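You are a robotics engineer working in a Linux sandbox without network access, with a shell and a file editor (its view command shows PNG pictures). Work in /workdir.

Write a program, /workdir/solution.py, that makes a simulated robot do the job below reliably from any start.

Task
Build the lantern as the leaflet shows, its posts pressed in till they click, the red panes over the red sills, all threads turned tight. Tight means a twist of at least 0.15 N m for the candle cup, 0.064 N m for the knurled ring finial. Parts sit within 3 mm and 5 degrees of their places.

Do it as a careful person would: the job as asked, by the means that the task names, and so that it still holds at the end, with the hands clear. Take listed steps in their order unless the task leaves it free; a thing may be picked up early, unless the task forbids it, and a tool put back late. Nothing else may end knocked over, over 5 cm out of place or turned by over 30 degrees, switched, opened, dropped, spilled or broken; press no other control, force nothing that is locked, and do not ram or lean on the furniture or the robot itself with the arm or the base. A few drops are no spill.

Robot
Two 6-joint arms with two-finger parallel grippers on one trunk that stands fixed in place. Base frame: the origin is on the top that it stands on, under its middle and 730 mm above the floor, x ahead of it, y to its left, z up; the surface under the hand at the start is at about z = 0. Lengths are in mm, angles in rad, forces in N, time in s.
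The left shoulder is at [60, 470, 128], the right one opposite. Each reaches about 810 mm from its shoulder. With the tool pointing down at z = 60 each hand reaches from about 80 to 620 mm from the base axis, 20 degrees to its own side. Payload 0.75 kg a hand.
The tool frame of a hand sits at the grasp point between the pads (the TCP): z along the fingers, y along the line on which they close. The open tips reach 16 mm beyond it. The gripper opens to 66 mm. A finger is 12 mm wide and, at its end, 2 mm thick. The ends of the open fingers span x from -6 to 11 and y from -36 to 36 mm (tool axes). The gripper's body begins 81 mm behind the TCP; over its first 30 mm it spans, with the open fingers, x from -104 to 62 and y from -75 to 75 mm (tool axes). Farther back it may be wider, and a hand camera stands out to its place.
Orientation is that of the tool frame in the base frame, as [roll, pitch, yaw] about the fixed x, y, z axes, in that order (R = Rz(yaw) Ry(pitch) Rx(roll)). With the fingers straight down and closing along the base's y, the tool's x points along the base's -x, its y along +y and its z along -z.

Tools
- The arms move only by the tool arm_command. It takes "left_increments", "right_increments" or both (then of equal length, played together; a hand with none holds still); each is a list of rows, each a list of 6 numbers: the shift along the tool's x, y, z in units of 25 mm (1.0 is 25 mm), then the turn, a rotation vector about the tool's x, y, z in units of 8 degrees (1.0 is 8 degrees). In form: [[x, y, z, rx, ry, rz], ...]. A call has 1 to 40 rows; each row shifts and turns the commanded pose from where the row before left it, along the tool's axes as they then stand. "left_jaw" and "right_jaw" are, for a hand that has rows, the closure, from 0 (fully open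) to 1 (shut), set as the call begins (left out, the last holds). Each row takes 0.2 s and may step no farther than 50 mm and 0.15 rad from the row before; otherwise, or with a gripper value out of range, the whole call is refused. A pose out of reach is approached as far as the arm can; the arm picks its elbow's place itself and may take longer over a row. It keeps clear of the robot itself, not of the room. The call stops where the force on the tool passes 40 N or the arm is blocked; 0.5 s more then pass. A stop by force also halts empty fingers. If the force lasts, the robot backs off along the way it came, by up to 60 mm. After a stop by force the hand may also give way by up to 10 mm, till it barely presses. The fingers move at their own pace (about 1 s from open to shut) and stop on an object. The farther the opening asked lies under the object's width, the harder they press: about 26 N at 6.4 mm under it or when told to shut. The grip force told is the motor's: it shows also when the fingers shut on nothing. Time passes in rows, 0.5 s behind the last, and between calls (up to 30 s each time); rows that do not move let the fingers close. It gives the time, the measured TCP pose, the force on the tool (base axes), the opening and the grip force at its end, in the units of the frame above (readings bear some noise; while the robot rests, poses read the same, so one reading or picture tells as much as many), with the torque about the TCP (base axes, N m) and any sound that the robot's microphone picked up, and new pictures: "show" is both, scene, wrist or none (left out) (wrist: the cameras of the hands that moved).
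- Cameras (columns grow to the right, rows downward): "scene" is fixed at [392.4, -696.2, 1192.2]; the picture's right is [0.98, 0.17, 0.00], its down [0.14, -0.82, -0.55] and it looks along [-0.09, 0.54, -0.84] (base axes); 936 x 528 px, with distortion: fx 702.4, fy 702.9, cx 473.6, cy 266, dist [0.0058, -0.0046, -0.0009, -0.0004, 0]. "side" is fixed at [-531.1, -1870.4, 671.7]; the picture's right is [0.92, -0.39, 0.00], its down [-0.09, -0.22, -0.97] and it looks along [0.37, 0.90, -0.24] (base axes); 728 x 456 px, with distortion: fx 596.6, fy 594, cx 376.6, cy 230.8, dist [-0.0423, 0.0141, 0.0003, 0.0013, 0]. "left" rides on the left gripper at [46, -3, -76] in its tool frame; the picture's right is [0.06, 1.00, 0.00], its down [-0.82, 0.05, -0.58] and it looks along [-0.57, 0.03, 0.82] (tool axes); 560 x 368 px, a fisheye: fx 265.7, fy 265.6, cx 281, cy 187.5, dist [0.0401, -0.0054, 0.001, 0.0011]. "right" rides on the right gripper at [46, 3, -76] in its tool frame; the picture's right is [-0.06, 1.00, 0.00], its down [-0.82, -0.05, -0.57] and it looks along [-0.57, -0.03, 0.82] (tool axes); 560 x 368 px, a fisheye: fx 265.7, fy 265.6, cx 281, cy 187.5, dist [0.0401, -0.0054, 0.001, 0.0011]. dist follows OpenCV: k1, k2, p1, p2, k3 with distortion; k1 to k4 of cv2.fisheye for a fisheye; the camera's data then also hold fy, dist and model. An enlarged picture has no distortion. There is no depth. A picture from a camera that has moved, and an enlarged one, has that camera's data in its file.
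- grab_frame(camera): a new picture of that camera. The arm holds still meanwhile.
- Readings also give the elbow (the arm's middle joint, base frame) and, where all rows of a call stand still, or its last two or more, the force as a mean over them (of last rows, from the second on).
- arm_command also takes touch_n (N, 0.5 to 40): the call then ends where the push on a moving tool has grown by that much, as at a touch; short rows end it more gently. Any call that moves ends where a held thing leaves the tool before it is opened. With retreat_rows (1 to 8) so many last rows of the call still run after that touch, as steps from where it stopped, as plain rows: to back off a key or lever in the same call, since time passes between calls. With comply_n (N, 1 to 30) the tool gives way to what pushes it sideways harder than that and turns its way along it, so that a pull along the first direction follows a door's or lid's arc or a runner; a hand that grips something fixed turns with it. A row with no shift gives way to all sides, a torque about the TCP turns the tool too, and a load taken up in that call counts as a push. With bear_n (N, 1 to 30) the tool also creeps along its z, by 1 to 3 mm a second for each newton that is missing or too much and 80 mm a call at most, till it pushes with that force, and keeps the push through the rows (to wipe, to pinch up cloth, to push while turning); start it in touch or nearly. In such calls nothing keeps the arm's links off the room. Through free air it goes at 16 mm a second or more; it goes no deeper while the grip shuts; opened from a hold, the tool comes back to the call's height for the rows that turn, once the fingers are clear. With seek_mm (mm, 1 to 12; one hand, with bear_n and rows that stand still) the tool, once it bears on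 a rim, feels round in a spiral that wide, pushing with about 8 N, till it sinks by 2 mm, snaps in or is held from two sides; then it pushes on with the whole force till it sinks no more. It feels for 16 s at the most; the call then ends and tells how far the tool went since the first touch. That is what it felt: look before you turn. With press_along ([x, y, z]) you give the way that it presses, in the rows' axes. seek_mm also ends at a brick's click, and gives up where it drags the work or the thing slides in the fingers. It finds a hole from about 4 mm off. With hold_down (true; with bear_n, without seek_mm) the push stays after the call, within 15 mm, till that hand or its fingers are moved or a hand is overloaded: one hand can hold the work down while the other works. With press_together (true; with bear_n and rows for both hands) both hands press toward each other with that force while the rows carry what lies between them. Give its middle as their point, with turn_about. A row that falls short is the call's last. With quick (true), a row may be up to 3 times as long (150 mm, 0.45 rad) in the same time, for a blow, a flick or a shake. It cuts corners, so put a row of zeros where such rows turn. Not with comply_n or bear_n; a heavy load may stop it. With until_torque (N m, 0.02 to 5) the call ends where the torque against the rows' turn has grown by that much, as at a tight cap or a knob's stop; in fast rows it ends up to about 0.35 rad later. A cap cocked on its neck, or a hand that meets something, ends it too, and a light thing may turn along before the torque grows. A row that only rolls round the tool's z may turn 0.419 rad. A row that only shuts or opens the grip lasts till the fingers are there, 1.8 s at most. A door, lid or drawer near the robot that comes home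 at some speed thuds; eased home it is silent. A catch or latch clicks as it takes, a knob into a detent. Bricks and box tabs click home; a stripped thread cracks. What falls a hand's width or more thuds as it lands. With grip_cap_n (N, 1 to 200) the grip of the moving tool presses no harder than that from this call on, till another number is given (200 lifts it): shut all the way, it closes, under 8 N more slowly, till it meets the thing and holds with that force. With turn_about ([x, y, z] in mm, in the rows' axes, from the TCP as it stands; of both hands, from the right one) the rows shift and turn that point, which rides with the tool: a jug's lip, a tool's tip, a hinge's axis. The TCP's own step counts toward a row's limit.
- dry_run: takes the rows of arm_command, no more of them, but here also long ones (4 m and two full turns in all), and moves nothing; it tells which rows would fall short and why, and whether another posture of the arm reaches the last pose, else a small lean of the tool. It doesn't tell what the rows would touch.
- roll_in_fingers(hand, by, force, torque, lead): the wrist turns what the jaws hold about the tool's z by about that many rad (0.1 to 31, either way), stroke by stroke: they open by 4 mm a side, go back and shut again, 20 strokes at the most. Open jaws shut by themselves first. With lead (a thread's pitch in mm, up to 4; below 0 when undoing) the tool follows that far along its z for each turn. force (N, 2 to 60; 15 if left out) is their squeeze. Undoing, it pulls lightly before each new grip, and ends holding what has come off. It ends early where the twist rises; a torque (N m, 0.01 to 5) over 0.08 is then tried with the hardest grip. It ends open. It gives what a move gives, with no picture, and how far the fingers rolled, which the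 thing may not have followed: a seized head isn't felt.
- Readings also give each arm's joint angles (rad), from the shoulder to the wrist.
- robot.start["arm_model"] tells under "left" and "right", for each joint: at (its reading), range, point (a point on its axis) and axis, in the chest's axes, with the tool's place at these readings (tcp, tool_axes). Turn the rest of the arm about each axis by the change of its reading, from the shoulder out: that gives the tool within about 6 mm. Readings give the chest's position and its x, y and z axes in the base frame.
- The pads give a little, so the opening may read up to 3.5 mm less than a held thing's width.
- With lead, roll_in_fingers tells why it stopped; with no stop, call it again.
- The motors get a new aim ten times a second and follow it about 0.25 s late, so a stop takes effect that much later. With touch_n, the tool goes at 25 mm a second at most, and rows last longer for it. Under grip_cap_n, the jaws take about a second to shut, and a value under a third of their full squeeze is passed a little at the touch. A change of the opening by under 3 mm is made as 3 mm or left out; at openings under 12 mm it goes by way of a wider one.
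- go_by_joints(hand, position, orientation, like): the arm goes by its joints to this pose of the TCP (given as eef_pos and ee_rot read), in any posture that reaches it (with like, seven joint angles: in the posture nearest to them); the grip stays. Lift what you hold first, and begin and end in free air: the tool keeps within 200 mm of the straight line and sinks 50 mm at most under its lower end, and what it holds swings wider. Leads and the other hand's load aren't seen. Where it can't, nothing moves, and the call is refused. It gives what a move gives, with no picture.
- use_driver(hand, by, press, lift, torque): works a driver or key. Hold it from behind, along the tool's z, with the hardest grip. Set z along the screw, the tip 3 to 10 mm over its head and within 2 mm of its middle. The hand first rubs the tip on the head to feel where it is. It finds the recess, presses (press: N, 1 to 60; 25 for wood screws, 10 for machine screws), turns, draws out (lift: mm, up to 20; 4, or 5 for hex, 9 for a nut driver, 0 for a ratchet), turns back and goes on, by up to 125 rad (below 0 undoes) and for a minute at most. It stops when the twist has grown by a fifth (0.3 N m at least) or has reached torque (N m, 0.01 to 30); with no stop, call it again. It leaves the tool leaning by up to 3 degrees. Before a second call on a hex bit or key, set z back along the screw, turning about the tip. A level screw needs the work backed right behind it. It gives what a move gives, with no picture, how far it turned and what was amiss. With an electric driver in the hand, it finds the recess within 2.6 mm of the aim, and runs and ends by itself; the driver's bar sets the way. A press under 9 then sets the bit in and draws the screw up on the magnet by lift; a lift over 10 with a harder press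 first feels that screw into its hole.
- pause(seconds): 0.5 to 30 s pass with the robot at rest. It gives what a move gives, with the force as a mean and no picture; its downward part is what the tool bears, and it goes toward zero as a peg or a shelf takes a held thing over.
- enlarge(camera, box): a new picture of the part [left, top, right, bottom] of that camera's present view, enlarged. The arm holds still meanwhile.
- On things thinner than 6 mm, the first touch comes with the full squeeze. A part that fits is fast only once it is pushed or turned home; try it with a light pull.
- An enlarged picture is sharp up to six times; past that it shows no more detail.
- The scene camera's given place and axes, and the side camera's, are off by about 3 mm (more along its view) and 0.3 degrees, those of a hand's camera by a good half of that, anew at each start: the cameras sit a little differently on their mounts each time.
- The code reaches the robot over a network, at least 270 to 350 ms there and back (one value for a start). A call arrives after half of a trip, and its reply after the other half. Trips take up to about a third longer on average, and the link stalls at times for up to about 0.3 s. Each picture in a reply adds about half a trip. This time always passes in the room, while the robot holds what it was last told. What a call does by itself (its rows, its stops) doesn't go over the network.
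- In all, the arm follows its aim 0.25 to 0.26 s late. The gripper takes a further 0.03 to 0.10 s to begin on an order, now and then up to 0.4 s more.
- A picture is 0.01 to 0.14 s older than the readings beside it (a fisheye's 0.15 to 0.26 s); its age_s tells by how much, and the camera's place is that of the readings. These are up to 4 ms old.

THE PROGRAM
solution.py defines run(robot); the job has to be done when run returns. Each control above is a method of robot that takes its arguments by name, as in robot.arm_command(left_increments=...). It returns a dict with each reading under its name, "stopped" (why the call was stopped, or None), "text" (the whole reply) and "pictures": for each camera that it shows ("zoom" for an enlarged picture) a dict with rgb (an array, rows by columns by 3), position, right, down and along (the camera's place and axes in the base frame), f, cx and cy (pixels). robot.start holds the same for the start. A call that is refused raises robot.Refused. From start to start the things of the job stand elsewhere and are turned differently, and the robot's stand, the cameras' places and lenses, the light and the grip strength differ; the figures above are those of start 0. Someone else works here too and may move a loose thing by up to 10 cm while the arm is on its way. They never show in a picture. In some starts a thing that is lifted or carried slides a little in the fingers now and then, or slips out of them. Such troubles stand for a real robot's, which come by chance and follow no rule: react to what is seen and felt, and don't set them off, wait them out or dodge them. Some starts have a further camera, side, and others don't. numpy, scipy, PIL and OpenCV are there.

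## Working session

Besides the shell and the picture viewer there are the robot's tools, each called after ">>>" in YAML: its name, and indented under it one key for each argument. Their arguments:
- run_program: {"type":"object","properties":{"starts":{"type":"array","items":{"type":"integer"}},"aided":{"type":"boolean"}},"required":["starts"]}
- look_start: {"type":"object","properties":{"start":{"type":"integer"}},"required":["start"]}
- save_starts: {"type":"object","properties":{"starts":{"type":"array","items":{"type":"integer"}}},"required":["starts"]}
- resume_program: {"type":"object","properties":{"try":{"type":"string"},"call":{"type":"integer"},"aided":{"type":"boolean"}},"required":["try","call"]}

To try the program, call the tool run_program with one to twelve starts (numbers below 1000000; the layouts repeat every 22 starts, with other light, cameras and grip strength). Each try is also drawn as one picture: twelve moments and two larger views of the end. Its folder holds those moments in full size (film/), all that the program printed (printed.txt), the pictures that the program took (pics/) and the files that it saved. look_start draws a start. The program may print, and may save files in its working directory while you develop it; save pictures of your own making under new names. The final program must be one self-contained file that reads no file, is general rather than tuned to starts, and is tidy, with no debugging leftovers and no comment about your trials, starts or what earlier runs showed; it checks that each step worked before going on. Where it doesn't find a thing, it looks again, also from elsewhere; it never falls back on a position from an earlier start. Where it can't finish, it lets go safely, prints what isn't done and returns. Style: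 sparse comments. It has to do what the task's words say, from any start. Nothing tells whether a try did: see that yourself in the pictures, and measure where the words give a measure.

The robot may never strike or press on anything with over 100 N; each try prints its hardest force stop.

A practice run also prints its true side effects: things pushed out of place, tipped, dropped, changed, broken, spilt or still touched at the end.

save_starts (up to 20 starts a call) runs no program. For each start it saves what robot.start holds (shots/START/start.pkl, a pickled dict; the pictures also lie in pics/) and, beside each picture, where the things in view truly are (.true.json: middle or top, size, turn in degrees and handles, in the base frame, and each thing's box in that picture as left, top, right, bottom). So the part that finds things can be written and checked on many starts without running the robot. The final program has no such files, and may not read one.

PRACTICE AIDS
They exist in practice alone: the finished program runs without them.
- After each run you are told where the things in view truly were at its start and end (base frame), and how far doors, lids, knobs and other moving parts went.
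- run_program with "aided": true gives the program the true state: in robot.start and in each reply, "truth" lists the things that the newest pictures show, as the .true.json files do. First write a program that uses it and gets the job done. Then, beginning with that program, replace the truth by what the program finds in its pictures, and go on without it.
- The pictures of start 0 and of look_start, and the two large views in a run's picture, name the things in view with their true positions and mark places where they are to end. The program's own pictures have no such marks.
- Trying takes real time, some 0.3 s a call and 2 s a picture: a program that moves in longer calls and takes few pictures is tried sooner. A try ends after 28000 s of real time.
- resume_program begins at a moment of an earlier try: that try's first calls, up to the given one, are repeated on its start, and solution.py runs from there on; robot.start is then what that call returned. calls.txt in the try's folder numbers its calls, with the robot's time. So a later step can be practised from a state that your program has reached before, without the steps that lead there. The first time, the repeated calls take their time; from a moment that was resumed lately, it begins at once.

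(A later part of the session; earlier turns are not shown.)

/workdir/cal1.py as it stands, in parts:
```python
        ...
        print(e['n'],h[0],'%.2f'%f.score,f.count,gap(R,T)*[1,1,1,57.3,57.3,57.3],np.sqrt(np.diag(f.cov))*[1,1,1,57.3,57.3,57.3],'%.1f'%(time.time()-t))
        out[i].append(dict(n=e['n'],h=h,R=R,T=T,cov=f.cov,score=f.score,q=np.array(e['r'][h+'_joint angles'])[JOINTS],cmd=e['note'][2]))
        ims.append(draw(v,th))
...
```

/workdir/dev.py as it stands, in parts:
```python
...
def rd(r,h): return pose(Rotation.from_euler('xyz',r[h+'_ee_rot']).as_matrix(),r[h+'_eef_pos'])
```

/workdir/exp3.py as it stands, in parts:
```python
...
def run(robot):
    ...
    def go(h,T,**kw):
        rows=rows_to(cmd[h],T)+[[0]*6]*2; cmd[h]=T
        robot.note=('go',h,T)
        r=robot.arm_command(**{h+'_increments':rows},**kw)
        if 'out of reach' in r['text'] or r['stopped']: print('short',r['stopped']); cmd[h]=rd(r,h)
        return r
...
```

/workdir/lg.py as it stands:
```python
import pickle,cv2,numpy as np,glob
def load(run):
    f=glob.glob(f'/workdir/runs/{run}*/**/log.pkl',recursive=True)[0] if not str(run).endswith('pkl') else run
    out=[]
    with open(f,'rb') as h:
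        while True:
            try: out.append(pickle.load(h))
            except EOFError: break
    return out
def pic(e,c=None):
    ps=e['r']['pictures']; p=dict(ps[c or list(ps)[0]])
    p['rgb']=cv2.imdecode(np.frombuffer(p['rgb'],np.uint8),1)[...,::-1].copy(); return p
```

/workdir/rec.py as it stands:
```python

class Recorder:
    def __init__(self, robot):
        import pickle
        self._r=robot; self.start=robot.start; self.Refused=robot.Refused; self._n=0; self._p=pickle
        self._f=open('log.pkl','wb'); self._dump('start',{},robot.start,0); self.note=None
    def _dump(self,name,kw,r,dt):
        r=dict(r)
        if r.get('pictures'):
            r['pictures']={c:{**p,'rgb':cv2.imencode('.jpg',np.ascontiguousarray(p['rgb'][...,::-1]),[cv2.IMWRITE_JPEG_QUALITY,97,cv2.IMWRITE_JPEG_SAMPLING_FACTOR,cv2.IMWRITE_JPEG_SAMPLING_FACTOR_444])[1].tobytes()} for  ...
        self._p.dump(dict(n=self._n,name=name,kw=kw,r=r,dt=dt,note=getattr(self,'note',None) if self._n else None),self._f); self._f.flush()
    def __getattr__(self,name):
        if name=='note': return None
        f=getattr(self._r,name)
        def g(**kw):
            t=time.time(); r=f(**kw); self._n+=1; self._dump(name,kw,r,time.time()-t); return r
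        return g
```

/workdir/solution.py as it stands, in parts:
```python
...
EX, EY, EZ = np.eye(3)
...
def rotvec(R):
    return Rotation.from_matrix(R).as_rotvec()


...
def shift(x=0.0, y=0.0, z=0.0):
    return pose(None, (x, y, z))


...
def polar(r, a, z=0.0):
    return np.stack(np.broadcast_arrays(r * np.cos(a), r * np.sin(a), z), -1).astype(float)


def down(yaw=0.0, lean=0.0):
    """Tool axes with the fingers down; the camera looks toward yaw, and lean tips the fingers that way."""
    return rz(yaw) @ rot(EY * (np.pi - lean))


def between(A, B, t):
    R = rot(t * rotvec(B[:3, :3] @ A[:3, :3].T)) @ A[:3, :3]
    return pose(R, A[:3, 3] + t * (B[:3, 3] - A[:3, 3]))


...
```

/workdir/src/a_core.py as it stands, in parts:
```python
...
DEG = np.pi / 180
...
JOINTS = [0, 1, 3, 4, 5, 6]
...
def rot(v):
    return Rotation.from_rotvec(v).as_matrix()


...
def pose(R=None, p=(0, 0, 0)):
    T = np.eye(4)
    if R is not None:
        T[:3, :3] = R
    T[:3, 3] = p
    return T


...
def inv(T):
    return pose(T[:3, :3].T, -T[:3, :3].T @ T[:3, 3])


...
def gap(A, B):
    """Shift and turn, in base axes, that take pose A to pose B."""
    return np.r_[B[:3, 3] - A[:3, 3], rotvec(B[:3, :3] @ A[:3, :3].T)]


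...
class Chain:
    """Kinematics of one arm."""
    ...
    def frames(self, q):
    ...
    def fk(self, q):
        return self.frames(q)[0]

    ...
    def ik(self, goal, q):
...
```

```bash
cd /workdir && export OMP_NUM_THREADS=1 OPENBLAS_NUM_THREADS=1 && cat > cal2.py <<'E'
from dev import *
out=pickle.load(open('v/cal.pkl','rb'))
def grav(ch,q):
    T,P,A=ch.frames(q)
    # point masses: upper arm mid, forearm mid, hand
    ms=[((P[1]+P[2])/2,.8,2),((P[2]+P[4])/2,.8,3),(P[4]+.35*(T[:3,3]-P[4]),.9,6)]
    tau=np.zeros(6)
    for c,m,n in ms:
        for j in range(n): tau[j]+=np.cross(c-P[j],[0,0,-9.81e-3*m])@A[j]
    return tau
for i in(19,11):
  s=load(f'007_start{i}')[0]['r']
  for h in('left','right'):
    ch=Chain(s['arm_model'][h],pose(np.array(s['chest axes']).T,s['chest position']))
    D=[d for d in out[i] if d['h']==h]; D=[d for k,d in enumerate(D) if k==0 or np.abs(d['q']-D[k-1]['q']).max()>.1]
    for d in D: d['q']=ch.ik(d['R'],d['q']); d['tau']=grav(ch,d['q'])
    def run(name,sig):
        def pred(x,d): return pose(rot(x[21:24]),x[18:21])@ch.fk(d['q']+x[:6]+x[6:12]*d['tau']+x[24:30]*np.sin(d['q'])+x[30:36]*np.cos(d['q']))@pose(rot(x[15:18]),x[12:15])
        W=[np.linalg.cholesky(np.linalg.inv(d['cov']*.3+np.diag([.15]*3+[.001]*3)**2)).T for d in D]
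        sig=np.maximum(sig,1e-7)
        f=lambda u:np.concatenate([w@gap(pred(u*sig,d),d['T']) for d,w in zip(D,W)]+[u])
        r=optimize.least_squares(f,np.zeros(36)); x=r.x*sig
        E=np.array([gap(pred(x,d),d['T']) for d in D])*[1,1,1,57.3,57.3,57.3]
        print(i,h,name,len(D),'chi',round(2*r.cost/len(D),1),'rms',E.std(0)); print('    off',x[:6]/DEG,'sag',x[6:12]/DEG,'mount',x[12:15],x[15:18]/DEG,'base',x[18:21],x[21:24]/DEG)
        if sig[24]>1e-6: print('    sin',x[24:30]/DEG,x[30:]/DEG)
    Z=[0]*6; b=[.5,.5,.3,.001,.001,.002]
    run('off',np.r_[[.05]*6,Z,[2]*3,[.01]*3,b,Z,Z])
    run('off+sag',np.r_[[.05]*6,[.02]*6,[2]*3,[.01]*3,b,Z,Z])
    run('off+sag+mount',np.r_[[.05]*6,[.02]*6,[10]*3,[.05]*3,b,Z,Z])
    run('all',np.r_[[.05]*6,[.02]*6,[10]*3,[.05]*3,[5]*3,[.02]*3,[.02]*12])
E
python3 cal2.py
```

```text
19 left off 26 chi 28.0 rms [1.21 0.41 0.85 0.21 0.29 0.11]
    off [-1.9  -0.47  0.43  5.25  0.42 -5.19] sag [-0.  0. -0.  0. -0. -0.] mount [ 3.56 -0.1  -1.68] [-0.04  0.06  0.21] base [1.16 3.98 0.06] [-0.05 -0.05 -0.27]
19 left off+sag 26 chi 27.0 rms [1.21 0.44 0.83 0.2  0.29 0.11]
    off [-1.93 -0.66  1.72  5.24  0.37 -5.17] sag [-0.    0.01 -0.28  1.45  0.16 -0.02] mount [ 3.54 -0.18 -1.88] [-0.05  0.06  0.21] base [1.27 3.59 0.03] [-0.07 -0.04 -0.34]
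19 left off+sag+mount 26 chi 26.8 rms [1.21 0.44 0.83 0.2  0.29 0.11]
    off [-1.93 -0.65  1.73  5.24  0.37 -2.69] sag [-0.    0.01 -0.28  1.45  0.15 -0.02] mount [ 3.55 -0.04 -1.95] [-0.05  0.05  2.69] base [1.27 3.59 0.02] [-0.07 -0.04 -0.34]
19 left all 26 chi 22.0 rms [1.21 0.4  0.84 0.17 0.29 0.11]
    off [-2.31 -1.11  2.28  4.6   0.29 -2.72] sag [ 0.   -0.03 -0.28  0.51 -0.39 -0.01] mount [ 3.66  0.   -1.74] [-0.06  0.07  2.73] base [ 2.14  2.73 -0.23] [-0.06 -0.13 -0.4 ]
    sin [ 0.43  0.23 -0.31 -0.86  0.06 -0.08] [-0.06  0.45  0.18  0.73  0.41  0.06]
19 right off 12 chi 9.0 rms [0.21 0.21 0.32 0.09 0.09 0.09]
    off [ 0.03  0.46 -0.45  0.04  0.35  3.52] sag [-0. -0.  0. -0.  0.  0.] mount [ 1.6  -0.61  2.43] [ 0.14 -0.22  0.14] base [-0.06 -0.03 -0.16] [-0.05 -0.12 -0.03]
19 right off+sag 12 chi 9.0 rms [0.21 0.21 0.32 0.09 0.09 0.09]
    off [ 0.03  0.45 -0.54  0.05  0.35  3.52] sag [-0.    0.    0.02  0.11 -0.01 -0.01] mount [ 1.59 -0.61  2.45] [ 0.14 -0.21  0.14] base [-0.06 -0.04 -0.15] [-0.05 -0.12 -0.03]
19 right off+sag+mount 12 chi 8.7 rms [0.21 0.21 0.32 0.09 0.1  0.09]
    off [ 0.03  0.43 -0.51  0.05  0.36  1.83] sag [-0.    0.    0.01  0.12  0.05 -0.01] mount [ 1.61 -0.56  2.61] [ 0.15 -0.21  1.83] base [-0.05 -0.05 -0.13] [-0.05 -0.12 -0.03]
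19 right all 12 chi 5.8 rms [0.2  0.18 0.21 0.09 0.08 0.07]
    off [-0.16  0.17 -0.37  0.15  0.56  1.86] sag [ 0.    0.01 -0.07  0.1   0.08 -0.  ] mount [ 1.57 -0.68  0.94] [ 0.08 -0.23  1.86] base [ 0.26 -0.2  -3.24] [-0.12 -0.33  0.07]
    sin [ 0.07 -0.2   0.06 -0.26 -0.05 -0.09] [ 0.02  0.35  0.03  0.03 -0.09 -0.11]
11 left off 26 chi 48.8 rms [0.85 0.55 0.63 0.17 0.28 0.15]
    off [ 1.67 -0.04 -0.25 -4.36 -0.09  0.83] sag [-0. -0. -0.  0. -0.  0.] mount [ 3.4  -1.2  -0.99] [ 0.02 -0.12 -0.03] base [-0.55 -2.41 -0.66] [0.14 0.17 0.1 ]
11 left off+sag 26 chi 46.4 rms [0.83 0.55 0.56 0.17 0.28 0.15]
    off [ 1.67  0.28  1.64 -4.34 -0.22  0.82] sag [-0.   -0.03 -0.5   0.97  0.69 -0.05] mount [ 3.57 -1.16 -0.92] [ 0.07 -0.16 -0.03] base [-0.57 -2.03 -0.47] [0.18 0.11 0.13]
11 left off+sag+mount 26 chi 46.3 rms [0.83 0.55 0.56 0.17 0.28 0.15]
    off [ 1.67  0.28  1.64 -4.34 -0.22  0.43] sag [ 0.   -0.03 -0.5   0.98  0.68 -0.05] mount [ 3.57 -1.18 -0.96] [ 0.07 -0.16 -0.43] base [-0.57 -2.04 -0.47] [0.18 0.11 0.13]
11 left all 26 chi 38.9 rms [0.78 0.56 0.53 0.19 0.22 0.14]
    off [ 0.28  0.3   0.19 -3.68  0.43  0.46] sag [-0.   -0.27 -0.25  0.04  1.33 -0.01] mount [ 3.56 -1.1  -0.94] [ 0.03 -0.14 -0.46] base [-0.68 -1.44 -4.73] [0.62 0.41 0.16]
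    sin [ 1.12  1.58  0.45  0.24 -0.52 -0.1 ] [ 0.84  0.57 -0.02 -0.58 -0.58 -0.18]
11 right off 12 chi 5.5 rms [0.52 0.2  0.27 0.05 0.13 0.04]
    off [-0.37  0.02 -0.01  0.84  0.32  0.89] sag [ 0. -0. -0. -0.  0.  0.] mount [0.2  1.4  2.51] [-0.32 -0.14  0.04] base [ 0.28 -0.49 -0.09] [0.08 0.01 0.09]
11 right off+sag 12 chi 5.0 rms [0.51 0.18 0.23 0.05 0.12 0.04]
    off [-0.35  0.35 -0.53  0.85  0.3   0.86] sag [ 0.   -0.02  0.12 -0.13 -0.5  -0.01] mount [0.17 1.32 1.65] [-0.36 -0.16  0.03] base [ 0.17 -0.68 -0.13] [ 0.08 -0.02  0.04]
11 right off+sag+mount 12 chi 4.8 rms [0.51 0.18 0.23 0.05 0.12 0.04]
    off [-0.35  0.34 -0.51  0.85  0.3   0.45] sag [ 0.   -0.02  0.11 -0.13 -0.46 -0.01] mount [0.16 1.33 1.76] [-0.36 -0.16  0.45] base [ 0.17 -0.69 -0.11] [ 0.07 -0.02  0.04]
11 right all 12 chi 3.2 rms [0.45 0.16 0.16 0.03 0.12 0.04]
    off [-1.19  0.13 -0.49  0.78  0.51  0.42] sag [ 0.   -0.02  0.12  0.1  -0.21 -0.01] mount [0.13 1.31 1.01] [-0.36 -0.14  0.42] base [ 0.66 -0.55 -0.01] [ 0.22 -0.23  0.06]
    sin [ 0.58 -0.14 -0.1  -0.17 -0.22  0.01] [ 0.6   0.49  0.05  0.12 -0.16  0.1 ]
```

```bash
cd /workdir && export OMP_NUM_THREADS=1 OPENBLAS_NUM_THREADS=1 && cat > cal3.py <<'E'
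from dev import *
src=open('cal2.py').read(); exec(src[src.index('def grav'):src.index('for i in(19')])
import matplotlib
E
python3 -c "import matplotlib; print(matplotlib.__version__)"; cat > cal3.py <<'E'
from dev import *
src=open('cal2.py').read(); exec(src[src.index('def grav'):src.index('for i in(19')])
np.set_printoptions(precision=1,suppress=True,linewidth=200)
for i in(19,):
  L=load(f'007_start{i}'); s=L[0]['r']
  print(np.array(s['arm_model']['left']['range']).round(2).tolist())
  for h in('left',):
    ch=Chain(s['arm_model'][h],pose(np.array(s['chest axes']).T,s['chest position']))
    qp=ch.q0
    for e in L[1:70]:
        if e['name']!='arm_command' or e['note'][1]!=h: continue
        q=np.array(e['r'][h+'_joint angles'])[JOINTS]; qm=ch.ik(rd(e['r'],h),q); qc=ch.ik(e['note'][2],q)
        print(e['n'],'d',np.round((qc-qp)*1e3).astype(int),'lag',(qc-qm)*1e3,'tau',grav(ch,q)[1:5]); qp=qc
E
python3 cal3.py
```

```text
[[-3.05, 3.05], [-1.82, 1.22], [0.0, 0.0], [0.03, 3.11], [-3.05, 3.05], [-1.83, 2.2], [-3.05, 3.05]]
1 d [-475 -548  328    0  208 -474] lag [ 4.2 -7.5  0.8 -5.2  6.7 -2.6] tau [ 2.5  3.7 -0.   0. ]
4 d [ 205  -44  469    1 -989   46] lag [ 4.2 10.2  5.  -4.1 -6.2  1.6] tau [ 2.5  4.1 -0.   0.3]
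5 d [ 130  197 -314    0  397  683] lag [  3.3  16.8 -16.8   1.6   8.6   7.3] tau [3.5 4.  0.  0.2]
6 d [  67  275 -237    0 -205 -661] lag [-0.  13.1 -9.4  5.2 -6.7 -6.6] tau [5.4 4.1 0.  0.3]
7 d [  118   144  -184    -1   -95 -1579] lag [  0.3  15.7 -16.3   5.1   3.1  -6. ] tau [6.3 4.2 0.  0.3]
8 d [-111  133 -246    0  687  -20] lag [ -2.1  14.1 -13.9   0.3   6.6   2.4] tau [ 6.8  3.8 -0.   0. ]
9 d [ 239   42  -91    1 -381  857] lag [ -0.   14.7 -17.1   1.    1.    5.3] tau [7.2 4.1 0.  0.3]
10 d [50  0  0  0  0  0] lag [ -1.4  11.4 -10.6   8.6  -0.9  -2.1] tau [7.3 4.1 0.  0.3]
11 d [-50   0   0   0   0   0] lag [-0.8 10.1 -7.6 -0.2 -2.3  4.7] tau [ 7.3  4.1 -0.   0.3]
12 d [-50   0   0   0   0   0] lag [-3.4  9.  -7.1  3.7  2.2  1.6] tau [7.3 4.1 0.  0.3]
13 d [50  0  0  0  0  0] lag [ 3.2  7.9 -5.5  3.5  1.7  2.2] tau [7.3 4.1 0.  0.3]
14 d [  0   0   0   0   0 100] lag [ 2.2  7.8 -5.1  2.3 -0.5  6. ] tau [7.3 4.1 0.  0.3]
15 d [   0    0    0    0    0 -100] lag [ 1.5  8.5 -6.4  5.4  1.  -1.7] tau [7.3 4.1 0.  0.3]
16 d [   0    0    0    0    0 -100] lag [ 0.7  7.5 -4.6  5.4 -1.1 -5.2] tau [7.3 4.1 0.  0.3]
17 d [  0   0   0   0   0 100] lag [ 0.7  8.  -5.4  5.4 -0.2  7.8] tau [7.3 4.1 0.  0.3]
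18 d [ 0  0  0 80  0  0] lag [ 0.5  8.  -4.9  8.3 -2.5  2.6] tau [ 7.3  4.1 -0.   0.3]
19 d [  0   0   0 -80   0   0] lag [ 0.7  8.6 -6.3  3.1  0.8  3.8] tau [7.3 4.1 0.  0.3]
20 d [  0   0   0 -80   0   0] lag [-0.7  8.2 -5.7  1.7 -1.8  0.4] tau [7.3 4.1 0.  0.3]
21 d [ 0  0  0 80  0  0] lag [-0.6  7.  -2.9  7.8 -1.8  2.2] tau [7.3 4.1 0.  0.3]
22 d [ 0  0  0  0 80  0] lag [-0.7  7.7 -4.6  6.9  0.5  2.5] tau [7.2 4.  0.  0.2]
23 d [  0   0   0   0 -80   0] lag [-0.7  7.7 -4.6  6.9 -3.2  1.8] tau [7.3 4.1 0.  0.3]
24 d [  0   0   0   0 -80   0] lag [-1.3  7.2 -4.4  7.5  0.2  1.7] tau [7.3 4.1 0.  0.3]
25 d [ 0  0  0  0 80  0] lag [-1.4  7.6 -4.7  6.2  6.2  1.1] tau [7.3 4.1 0.  0.3]
26 d [  0 -60   0   0   0   0] lag [ -1.2 -28.7  -4.    5.5  -0.5   2.8] tau [7.1 4.1 0.  0.3]
27 d [ 0 60  0  0  0  0] lag [-1.1 11.5 -3.9  4.1 -1.   3.3] tau [7.3 4.1 0.  0.3]
28 d [ 0 30  0  0  0  0] lag [-1.3 12.1 -5.8  4.3  3.   2.6] tau [7.4 4.1 0.  0.3]
29 d [  0 -30   0   0   0   0] lag [ -1.  -19.   -3.9   4.7   0.3   3.1] tau [7.4 4.1 0.  0.3]
30 d [-407 -378  457   -1  283 -544] lag [  3.4 -19.3   8.   -3.5   4.6   2.8] tau [ 5.   3.9 -0.   0. ]
31 d [ 254  285 -418    0  211   48] lag [  2.1  13.5 -15.2   2.7   7.7   1.8] tau [6.4 3.8 0.  0. ]
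32 d [-220 -445  766    2 -779 1507] lag [ -2.8 -10.8  -3.9   0.6   7.    6.6] tau [4.1 4.  0.  0.3]
33 d [ 188 -371  140    0  180 -673] lag [ 12.3 -11.5  -0.5   3.9  10.4  -0.3] tau [1.9 4.1 0.  0.3]
34 d [  290   997 -1099    -1   211  -872] lag [ -1.   13.1 -20.2   8.6  12.1  -4.3] tau [7.7 4.  0.  0.2]
35 d [ -61 -290  446    0 -216 -307] lag [ -5.2 -26.    5.4   9.6  -2.9  -5.9] tau [6.3 4.1 0.  0.3]
36 d [50  0  0  0  0  0] lag [ -3.2 -21.9  -2.5  11.1   4.   -3.5] tau [6.3 4.1 0.  0.3]
37 d [-50   0   0   0   0   0] lag [ -1.6 -21.3  -2.3   2.4   2.7   3.4] tau [6.3 4.1 0.  0.3]
38 d [-50   0   0   0   0   0] lag [ -5.5 -21.1  -3.    7.5   3.4   2. ] tau [6.3 4.1 0.  0.3]
39 d [50  0  0  0  0  0] lag [ -0.1 -21.1  -2.4   6.8   1.1   1.7] tau [6.3 4.1 0.  0.3]
40 d [  0   0   0   0   0 100] lag [ -1.  -19.6  -6.8   8.    8.3   3.2] tau [6.3 4.1 0.  0.3]
41 d [   0    0    0    0    0 -100] lag [ -1.1 -20.5  -6.    6.8   3.   -4.5] tau [6.3 4.1 0.  0.3]
42 d [   0    0    0    0    0 -100] lag [ -1.1 -20.4  -6.1   5.1   1.8  -1. ] tau [6.3 4.1 0.  0.3]
43 d [  0   0   0   0   0 100] lag [ -2.4 -21.1  -5.   12.    0.6  -0.6] tau [6.3 4.1 0.  0.3]
44 d [ 0  0  0 80  0  0] lag [ -1.3 -19.9  -5.6  10.2   3.    1.6] tau [ 6.3  4.1 -0.   0.3]
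45 d [  0   0   0 -80   0   0] lag [ -3.  -19.9  -6.2   7.2   1.8  -1. ] tau [6.3 4.1 0.  0.3]
46 d [  0   0   0 -80   0   0] lag [ -1.6 -19.8  -6.3   3.3   1.3   1.9] tau [6.3 4.1 0.  0.3]
47 d [ 0  0  0 80  0  0] lag [ -2.8 -19.7  -6.7  10.8   2.7  -1.3] tau [6.3 4.1 0.  0.3]
48 d [ 0  0  0  0 80  0] lag [ -2.2 -20.7  -4.5   9.4   1.4   2.5] tau [6.3 4.  0.  0.2]
49 d [  0   0   0   0 -80   0] lag [ -3.3 -20.6  -5.5  10.3  -7.4   0. ] tau [6.3 4.1 0.  0.3]
50 d [  0   0   0   0 -80   0] lag [ -4.1 -20.7  -5.   13.   -6.1  -1.6] tau [6.3 4.1 0.  0.3]
51 d [ 0  0  0  0 80  0] lag [ -3.5 -19.8  -6.2   9.7  -1.3  -2.4] tau [6.3 4.1 0.  0.3]
52 d [  0 -60   0   0   0   0] lag [ -4.8 -22.9  -7.1  11.2  -0.   -2.9] tau [6.  4.1 0.  0.3]
53 d [ 0 60  0  0  0  0] lag [-3.4 11.6 -5.5  7.5 -0.8  0.5] tau [6.1 4.1 0.  0.3]
54 d [ 0 30  0  0  0  0] lag [-3.3  8.3 -4.6  8.2  1.2  0.8] tau [6.3 4.1 0.  0.3]
55 d [  0 -30   0   0   0   0] lag [ -3.4 -21.7  -5.   11.    0.3   0.7] tau [6.3 4.1 0.  0.3]
56 d [ -48 -135   46    0  357  898] lag [ -6.3 -19.4   1.7  10.2   3.4   2.3] tau [5.3 3.9 0.  0.1]
57 d [ -35 -403  460    0 -340 -710] lag [-6.7 -8.6 -1.4 14.1  3.  -9.8] tau [2.9 4.1 0.  0.3]
58 d [-115   76   72    1  169 1365] lag [-5.6 17.6  2.   9.6  6.6  4.1] tau [3.  3.9 0.  0.1]
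59 d [  186   921 -1350    -1   426  -980] lag [ -1.3  19.8 -33.7   6.8  20.4  -4.2] tau [8.2 3.7 0.  0.1]
60 d [-195 -456  676    0 -397 -204] lag [ -5.7 -27.5   9.3   4.9  -8.4   0.3] tau [6.3 4.  0.  0.2]
61 d [  55 -355  671    2 -571 1360] lag [  6.  -20.7   9.4  -8.   -6.   15.1] tau [ 4.1  4.1 -0.   0.3]
62 d [  202   520  -720    -1   363 -1090] lag [  0.2   9.5 -13.    8.2   2.1  -3.5] tau [7.1 4.1 0.  0.3]
63 d [ -47 -315  364    1   21  580] lag [ -5.9 -18.9   3.1  12.    0.1  -1.9] tau [5.3 4.  0.  0.2]
64 d [-427  -94  -10    0  314   18] lag [  1.  -13.2 -18.1  -1.4  11.    4.4] tau [ 4.6  3.9 -0.   0.1]
65 d [ 428  691 -854    0  219  322] lag [  1.4   9.4 -10.5   6.7   5.6   1.7] tau [8.2 3.8 0.  0.1]
66 d [ -162  -776   934    -1  -502 -1145] lag [ -3.4 -13.9  -1.2   8.5   3.   -6.2] tau [4.3 4.1 0.  0.3]
67 d [-166  204 -229    0   85  698] lag [  0.2  12.9 -13.2  -0.1   3.6  13.1] tau [ 5.3  4.  -0.   0.2]
68 d [304  90  27   0 274 -14] lag [ 2.5 12.6  0.8  4.4  5.8 -1.8] tau [5.7 3.8 0.  0. ]
69 d [-169  297 -556    1  -16  857] lag [ -1.   10.  -12.4   1.7   1.6  10.1] tau [7.4 3.9 0.  0.2]Traceback (most recent call last):
  File "<string>", line 1, in <module>
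    import matplotlib; print(matplotlib.__version__)
    ^^^^^^^^^^^^^^^^^
ModuleNotFoundError: No module named 'matplotlib'
```

```bash
cd /workdir && cat > exp4.py <<'E'

def rd(r,h): return pose(Rotation.from_euler('xyz',r[h+'_ee_rot']).as_matrix(),r[h+'_eef_pos'])
def rows_to(A,B,mm=25,rad=0.12):
    g=gap(A,B); n=int(max(1,np.ceil(np.linalg.norm(g[:3])/mm),np.ceil(np.linalg.norm(g[3:])/rad)))
    out=[];P=A
    for i in range(1,n+1):
        Q=between(A,B,i/n); D=inv(P)@Q; out.append([float(x) for x in np.r_[D[:3,3]/25,rotvec(D[:3,:3])/(8*DEG)]]); P=Q
    return out
def run(robot):
    np.set_printoptions(precision=1,suppress=True,linewidth=200)
    robot=Recorder(robot)
    s=robot.start
    cmd={h:rd(s,h) for h in('left','right')}
    ch=Chain(s['arm_model']['left'],pose(np.array(s['chest axes']).T,s['chest position']))
    def show(tag,r):
        q=np.array(r['left_joint angles'])[JOINTS]; R=rd(r,'left')
        print(tag,'t',r['clock'],'err',gap(cmd['left'],R)*[1,1,1,1e3,1e3,1e3],'lag',(ch.ik(cmd['left'],q)-ch.ik(R,q))*1e3,'F',np.array(r['left_contact_force']),np.array(r['left_torque'])*100)
    def go(h,T,tag='',z=0,**kw):
        rows=rows_to(cmd[h],T)+[[0]*6]*z; cmd[h]=T
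        robot.note=('go',h,T)
        r=robot.arm_command(**{h+'_increments':rows},**kw)
        if 'out of reach' in r['text'] or r['stopped']: print('short',r['stopped']); cmd[h]=rd(r,h)
        show(tag,r); return r
    go('right',pose(down(),[270,-380,300]))
    T=pose(down(-1.0,.5),[350,60,200])
    go('left',shift(0,0,40)@T); go('left',T,'arrive')
    for i in range(3): show('pause',robot.pause(seconds=1))
    for i in range(4): go('left',T,'zero')
    for name,d in(('tan',polar(1,.57)),('rad',polar(1,-1.0)),('z',EZ)):
        for k in [.5,1,1.5,2,3,4,3,2,1.5,1,.5,0,-1,-2,-4,0]:
            go('left',shift(*(d*k))@T,f'{name} {k}')
E
cat src/*.py rec.py exp4.py > solution.py
```

```text
(no output)
```

>>> run_program:
  starts: [19]

```text
start 19: the program ran to its end; ended at 68 s after 58 calls; force stops 0; side effects: none; picture: runs/008_start19/film.png
truly, at the start (base frame, mm): red glass pane middle [257.0, -136.0, 60.0], turned -94.0 degrees; brass flower panel middle [251.0, -226.0, 60.0], turned -94.0 degrees; red glass pane middle [332.0, -141.0, 60.0], turned -94.0 degrees; brass flower panel middle [326.0, -231.0, 60.0], turned -94.0 degrees; red glass pane middle [406.0, -146.0, 60.0], turned -94.0 degrees; brass flower panel middle [400.0, -236.0, 60.0], turned -94.0 degrees; pillar candle middle [202.0, -376.0, 23.0], turned 117.0 degrees; crown ring middle [451.0, 230.0, 15.0], turned -94.0 degrees; lantern dome middle [494.0, 431.0, 57.0], turned -104.0 degrees; fluted post middle [257.0, 230.0, 73.0], turned -94.0 degrees; fluted post middle [261.0, 290.0, 73.0], turned -94.0 degrees; fluted post middle [265.0, 350.0, 73.0], turned -94.0 degrees; fluted post middle [322.0, 226.0, 73.0], turned -94.0 degrees; fluted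 post middle [326.0, 285.0, 73.0], turned -94.0 degrees; fluted post middle [330.0, 345.0, 73.0], turned -94.0 degrees; candle cup middle [327.0, 465.0, 25.0], turned -124.0 degrees
truly, at the end (base frame, mm): red glass pane middle [257.0, -136.0, 60.0], turned -94.0 degrees; brass flower panel middle [251.0, -226.0, 60.0], turned -94.0 degrees; red glass pane middle [332.0, -141.0, 60.0], turned -94.0 degrees; brass flower panel middle [326.0, -231.0, 60.0], turned -94.0 degrees; red glass pane middle [406.0, -146.0, 60.0], turned -94.0 degrees; brass flower panel middle [400.0, -236.0, 60.0], turned -94.0 degrees; pillar candle middle [202.0, -376.0, 23.0], turned 117.0 degrees; crown ring middle [451.0, 230.0, 15.0], turned -94.0 degrees; lantern dome middle [494.0, 431.0, 57.0], turned -104.0 degrees; fluted post middle [257.0, 230.0, 73.0], turned -94.0 degrees; fluted post middle [261.0, 290.0, 73.0], turned -94.0 degrees; fluted post middle [265.0, 350.0, 73.0], turned -94.0 degrees; fluted post middle [322.0, 226.0, 73.0], turned -94.0 degrees; fluted post middle [326.0, 285.0, 73.0], turned -94.0 degrees; fluted post middle [330.0, 345.0, 73.0], turned -94.0 degrees; candle cup middle [327.0, 465.0, 25.0], turned -124.0 degrees
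0 err [-0.1 -0.5  1.3  1.  -5.2 -0.9] lag [-2.8  0.6  2.9  6.3 -1.1 -3.1] F [ 2.  -1.9  1.8] [8. 5. 1.]
rad -1 t 48.0 err [ 0.3 -1.   0.6  1.8 -4.7 -0.9] lag [-2.7 -2.5  5.1  6.3 -1.3 -3. ] F [ 1.5 -2.5  1.4] [10.  8. -1.]
rad -2 t 49.1 err [ 0.3 -0.9 -1.6  6.9 -1.4 -0.9] lag [-2.7 -6.2  4.7  6.8 -3.1 -3.2] F [ 1.8 -3.8  1.3] [10.  7.  1.]
rad -4 t 50.1 err [ 0.5 -1.4 -5.4 11.9  1.8 -0.9] lag [ -3.2 -12.8   2.8   7.4  -0.6  -3.8] F [ 3.4 -3.6  1.2] [8. 4. 0.]
rad 0 t 51.2 err [-1.7  2.  -5.3 11.9  1.8 -0.9] lag [ -2.7   0.5 -15.    7.    3.9  -2.9] F [-1.   2.8 -2.1] [-2. -2.  0.]
z 0.5 t 52.3 err [-1.6  2.  -5.7 11.9  1.8 -0.9] lag [ -2.5   0.1 -15.9   6.8   5.1  -2.6] F [-2.5  3.3 -2.3] [-2. -2.  4.]
z 1 t 53.3 err [-1.4  1.7 -4.6  8.5 -0.4 -0.9] lag [ -2.4   1.6 -15.5   6.5   7.2  -2.4] F [-1.5  2.2 -2.5] [-7. -8. -1.]
z 1.5 t 54.3 err [-1.4  1.7 -5.1  8.5 -0.4 -0.9] lag [ -2.4   1.4 -16.9   6.4   8.8  -2.4] F [-2.8  2.3 -3.7] [-7. -8.  2.]
z 2 t 55.4 err [-1.5  1.9 -5.6 10.2  0.7 -0.9] lag [ -2.4   0.9 -17.2   6.6   7.6  -2.4] F [-1.5  2.  -1.7] [-8. -7.  4.]
z 3 t 56.5 err [-1.6  2.  -6.4 11.4  2.5 -1.4] lag [ -2.   -0.1 -17.9   5.2   7.3  -1.2] F [-3.2  2.6 -2.7] [-5. -8.  0.]
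z 4 t 57.5 err [-1.6  2.  -7.3 11.4  2.5 -1.4] lag [ -2.   -0.4 -20.4   5.2  10.1  -1.1] F [-1.3  2.6 -2.6] [-9. -8.  1.]
z 3 t 58.5 err [-1.6  2.  -6.3 11.4  2.5 -1.4] lag [ -2.   -0.1 -17.6   5.2   6.9  -1.2] F [-2.3  3.1 -2.6] [-4. -5.  0.]
z 2 t 59.6 err [-1.3  1.8 -4.8 11.1  1.2 -0.9] lag [ -2.2   0.  -13.    6.6   3.3  -2.2] F [-1.9  2.5 -2. ] [-7. -4.  3.]
z 1.5 t 60.6 err [-1.3  1.8 -4.2 11.1  1.2 -0.9] lag [ -2.2   0.3 -11.3   6.6   1.4  -2.3] F [-0.7  0.9 -1.2] [ 0. -1. -1.]
z 1 t 61.7 err [-1.3  1.8 -3.7 11.1  1.2 -0.9] lag [-2.2  0.5 -9.9  6.7 -0.2 -2.4] F [-1.5  1.9 -0.8] [2. 1. 1.]
z 0.5 t 62.7 err [-1.3  1.8 -3.2 11.1  1.2 -0.9] lag [-2.2  0.7 -8.5  6.7 -1.8 -2.4] F [-1.5  0.5 -0.4] [9. 4. 2.]
z 0 t 63.8 err [-1.2  1.8 -2.7 11.1  1.2 -0.9] lag [-2.   0.7 -6.9  6.6 -3.5 -2.3] F [-0.3  0.9 -0.2] [8. 4. 1.]
z -1 t 64.8 err [-1.   1.5 -1.5  9.4  0.2 -0.9] lag [-1.9  1.1 -4.1  6.5 -4.7 -2.3] F [-1.4  1.7 -0.4] [11.  7.  1.]
z -2 t 65.8 err [-0.5  0.7  0.1  3.9 -2.3 -1.4] lag [-1.4  1.9 -1.7  4.6 -2.  -0.8] F [-0.5  0.4 -0.3] [11.  6.  0.]
z -4 t 67.0 err [ 0.  -0.1  2.5  1.  -5.2 -0.9] lag [-2.   2.1  4.9  6.  -4.7 -2.3] F [ 1.1 -2.5  1.3] [11.  8.  2.]
z 0 t 68.0 err [-0.3  0.5 -1.8  3.5 -3.6 -0.9] lag [-1.8  0.7 -6.8  5.8  5.3 -1.7] F [-1.   0.5 -1. ] [-6. -7.  0.]
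```

```bash
cd /workdir && head -42 runs/008_start19/printed.txt | cut -c1-150
```

```text
 t 3.3 err [0.1 0.  0.  0.  0.  0. ] lag [ 0.2 -0.2  0.3  0.  -0.1  0.2] F [-0.1  0.7 -0.1] [-4.  2.  2.]
 t 6.3 err [ -1.    1.3   6.7  -6.6 -10.1   4.1] lag [-3.  12.5  1.9  8.2 -3.  -8.1] F [ 0.7 -0.4  1.5] [11.  5.  2.]
arrive t 7.6 err [ -1.1   0.7   8.8  -9.5 -12.9  -0.4] lag [-3.2 15.9  3.   7.1 -3.5 -4.3] F [ 1.2 -0.6  2. ] [10.  2.  1.]
pause t 9.4 err [ -1.1   0.6   8.3  -9.5 -12.9  -0.4] lag [-3.4 15.4  2.   7.1 -2.  -4.4] F [ 1.  -1.3  2. ] [9. 7. 0.]
pause t 11.5 err [ -1.1   0.6   8.3  -9.5 -12.9  -0.4] lag [-3.4 15.4  2.   7.1 -2.  -4.4] F [ 1.  -1.1  3. ] [10.  2.  1.]
pause t 13.3 err [ -1.1   0.6   8.4  -9.5 -12.9  -0.4] lag [-3.4 15.5  2.3  7.1 -2.3 -4.5] F [0.1 0.2 2.4] [13.  7. -1.]
zero t 14.4 err [ -1.1   0.6   8.4  -9.5 -12.9  -0.4] lag [-3.4 15.5  2.3  7.1 -2.3 -4.5] F [-0.5 -0.7  2.3] [ 8.  8. -1.]
zero t 15.4 err [ -1.1   0.6   8.4  -9.5 -12.9  -0.4] lag [-3.4 15.5  2.3  7.1 -2.3 -4.5] F [ 0.4 -1.3  1.2] [11.  4. -1.]
zero t 16.4 err [ -1.1   0.6   8.4  -9.5 -12.9  -0.4] lag [-3.4 15.5  2.3  7.1 -2.3 -4.5] F [-0.2 -0.1  2.1] [8. 5. 2.]
zero t 17.5 err [ -1.1   0.7   8.4  -9.5 -12.9  -0.4] lag [-3.2 15.8  1.9  7.  -2.2 -4.3] F [-0.1 -0.2  1.9] [ 8.  4. -2.]
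tan 0.5 t 18.6 err [ -1.5   0.4   8.4  -9.5 -12.9  -0.4] lag [-4.4 15.8  1.8  7.8 -2.2 -5.8] F [ 0.7 -0.6  2.5] [11.  6.  3.]
tan 1 t 19.6 err [ -1.2   0.5   7.6  -9.5 -12.9  -0.4] lag [-3.8 15.1  0.1  7.3  0.2 -4.9] F [-0.4 -0.5  1.7] [6. 2. 0.]
tan 1.5 t 20.6 err [ -1.2   0.5   7.5  -7.8 -11.9  -0.4] lag [-3.7 13.9  2.   7.4 -2.5 -4.8] F [-0.1  0.5  2.3] [11.  6.  2.]
tan 2 t 21.7 err [ -1.6   0.2   7.3  -7.8 -11.9  -0.4] lag [-4.9 13.9  1.3  8.1 -1.8 -6.3] F [0.2 0.3 0.5] [10.  5.  1.]
tan 3 t 22.7 err [ -1.    0.5   5.7  -6.2 -10.8  -0.4] lag [-3.4 11.8 -0.6  7.3  0.2 -4.5] F [0.5 1.  0.3] [4. 2. 2.]
tan 4 t 23.8 err [ -1.5   0.2   5.6  -6.2 -10.8  -0.4] lag [-4.6 12.  -1.2  8.   0.7 -5.9] F [-0.6  1.4  0.8] [ 3.  0. -1.]
tan 3 t 24.8 err [ -0.4   1.    5.9  -6.2 -10.8  -0.4] lag [-1.5 12.1 -0.2  6.1 -0.5 -2.1] F [0.3 0.  0.8] [ 3.  2. -4.]
tan 2 t 25.9 err [  0.    1.1   5.9  -5.7 -11.5  -1.9] lag [-0.4 11.6  0.4  5.5 -0.7  0.9] F [-0.9  0.7  0.9] [4. 3. 0.]
tan 1.5 t 27.0 err [  0.3   1.4   5.9  -5.7 -11.5  -1.9] lag [ 0.6 11.7  0.3  4.9 -0.7  2.1] F [-0.5  1.7  0.2] [3. 5. 3.]
tan 1 t 28.0 err [  0.7   1.6   5.7  -5.7 -11.5  -1.9] lag [ 1.5 11.4 -0.   4.4 -0.1  3.2] F [-0.6  1.7  0.3] [ 3.  0. -1.]
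tan 0.5 t 29.1 err [  0.7   1.5   5.7  -6.6 -10.   -2.9] lag [ 2.4 11.2  0.3  1.4 -0.4  5.9] F [0.6 1.2 1.1] [ 5.  2. -4.]
tan 0 t 30.1 err [  0.6   1.4   5.7  -6.6 -10.   -2.9] lag [ 2.1 11.   0.5  1.6 -0.4  5.4] F [-1.   0.9  0.8] [2. 5. 0.]
tan -1 t 31.1 err [  1.    1.6   5.7  -7.  -11.3  -2.4] lag [ 2.8 11.4 -0.3  2.3  1.1  5.7] F [-0.5  0.6  0.8] [1. 1. 0.]
tan -2 t 32.2 err [  1.    1.3   6.   -7.  -11.3  -2.4] lag [ 2.2 10.7  1.7  2.8 -0.2  4.8] F [ 1.6 -0.7  2.9] [10.  8.  3.]
tan -4 t 33.2 err [  1.2   1.1   5.8  -7.  -11.3  -2.4] lag [2.2 9.7 2.4 2.8 0.1 4.9] F [ 1.4 -0.4  2.1] [ 9.  9. -2.]
tan 0 t 34.3 err [ -1.1  -0.2   5.9  -6.5 -12.1   0.1] lag [-5.1 10.8  1.3  9.5  0.5 -7.2] F [-0.8  0.6 -0.5] [-4. -6.  0.]
rad 0.5 t 35.3 err [ -1.4   0.2   5.9  -6.5 -12.1   0.1] lag [-5.  12.4 -1.   9.5  1.1 -7.1] F [-1.6  1.5  2. ] [2. 0. 0.]
rad 1 t 36.5 err [ -1.6   0.6   5.9  -6.5 -12.1   0.1] lag [-4.9 14.1 -3.3  9.4  1.7 -7. ] F [-0.8  0.3  0.1] [-1. -4. -2.]
rad 1.5 t 37.6 err [ -1.3   1.4   5.1  -6.5 -12.1   0.1] lag [-3.2 15.1 -7.4  8.3  4.8 -4.8] F [-1.2  2.3 -0.2] [-4. -5. -1.]
rad 2 t 38.6 err [ -1.6   1.8   5.1  -6.5 -12.1   0.1] lag [-3.2 16.8 -9.7  8.3  5.4 -4.7] F [-3.   2.2 -0.5] [-3. -4.  3.]
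rad 3 t 39.7 err [-1.7  2.3  2.8 -2.4 -7.4 -0.9] lag [ -1.8  14.2 -12.1   5.4   4.1  -1.7] F [-3.   4.3 -1.6] [-4. -5.  1.]
rad 4 t 40.7 err [-2.   2.5  2.4 -0.7 -6.3 -0.9] lag [ -2.1  13.9 -12.3   5.7   2.7  -2.1] F [-3.1  5.  -2.1] [-6. -6.  0.]
rad 3 t 41.8 err [-1.4  1.6  2.4 -0.7 -6.3 -0.9] lag [-2.3 10.5 -7.7  5.8  1.5 -2.3] F [-2.1  2.6 -1.2] [-5. -6.  0.]
rad 2 t 42.8 err [-0.9  0.8  2.4 -0.7 -6.3 -0.9] lag [-2.4  7.2 -3.1  5.9  0.2 -2.6] F [-1.5  0.   0.2] [ 1. -5. -3.]
rad 1.5 t 43.9 err [-0.6  0.4  2.4 -0.7 -6.3 -0.9] lag [-2.5  5.5 -0.8  6.  -0.4 -2.7] F [0.1 0.6 0.6] [ 5. -2.  2.]
rad 1 t 44.9 err [-0.3 -0.1  2.4 -0.7 -6.3 -0.9] lag [-2.6  3.8  1.5  6.1 -1.  -2.8] F [ 1.2 -1.5  1. ] [4. 2. 1.]
rad 0.5 t 45.9 err [-0.1 -0.5  2.4 -0.7 -6.3 -0.9] lag [-2.6  2.2  3.8  6.1 -1.6 -2.9] F [ 0.5 -1.6  2.1] [ 7.  5. -1.]
rad 0 t 47.0 err [-0.1 -0.5  1.3  1.  -5.2 -0.9] lag [-2.8  0.6  2.9  6.3 -1.1 -3.1] F [ 2.  -1.9  1.8] [8. 5. 1.]
rad -1 t 48.0 err [ 0.3 -1.   0.6  1.8 -4.7 -0.9] lag [-2.7 -2.5  5.1  6.3 -1.3 -3. ] F [ 1.5 -2.5  1.4] [10.  8. -1.]
rad -2 t 49.1 err [ 0.3 -0.9 -1.6  6.9 -1.4 -0.9] lag [-2.7 -6.2  4.7  6.8 -3.1 -3.2] F [ 1.8 -3.8  1.3] [10.  7.  1.]
rad -4 t 50.1 err [ 0.5 -1.4 -5.4 11.9  1.8 -0.9] lag [ -3.2 -12.8   2.8   7.4  -0.6  -3.8] F [ 3.4 -3.6  1.2] [8. 4. 0.]
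rad 0 t 51.2 err [-1.7  2.  -5.3 11.9  1.8 -0.9] lag [ -2.7   0.5 -15.    7.    3.9  -2.9] F [-1.   2.8 -2.1] [-2. -2.  0.]
```

```bash
cd /workdir && export OMP_NUM_THREADS=1 OPENBLAS_NUM_THREADS=1 && cat > t1.py <<'E'
from dev import *
ims=[]
L=load('007_start19')
for n in(107,111):
    e=L[n]; im=pic(e)['rgb'][...,::-1]; im=(255*(im/255.)**.55).astype(np.uint8); print(e['r']['right_grip_width'])
    im=cv2.resize(im[110:],None,fx=2.8,fy=2.8,interpolation=cv2.INTER_CUBIC); ims.append(im)
cv2.imwrite('v/a.png',np.vstack(ims))
E
python3 t1.py
```

```text
Traceback (most recent call last):
  File "/workdir/t1.py", line 5, in <module>
    e=L[n]; im=pic(e)['rgb'][...,::-1]; im=(255*(im/255.)**.55).astype(np.uint8); print(e['r']['right_grip_width'])
                                                                                        ~~~~~~^^^^^^^^^^^^^^^^^^^^
KeyError: 'right_grip_width'
```

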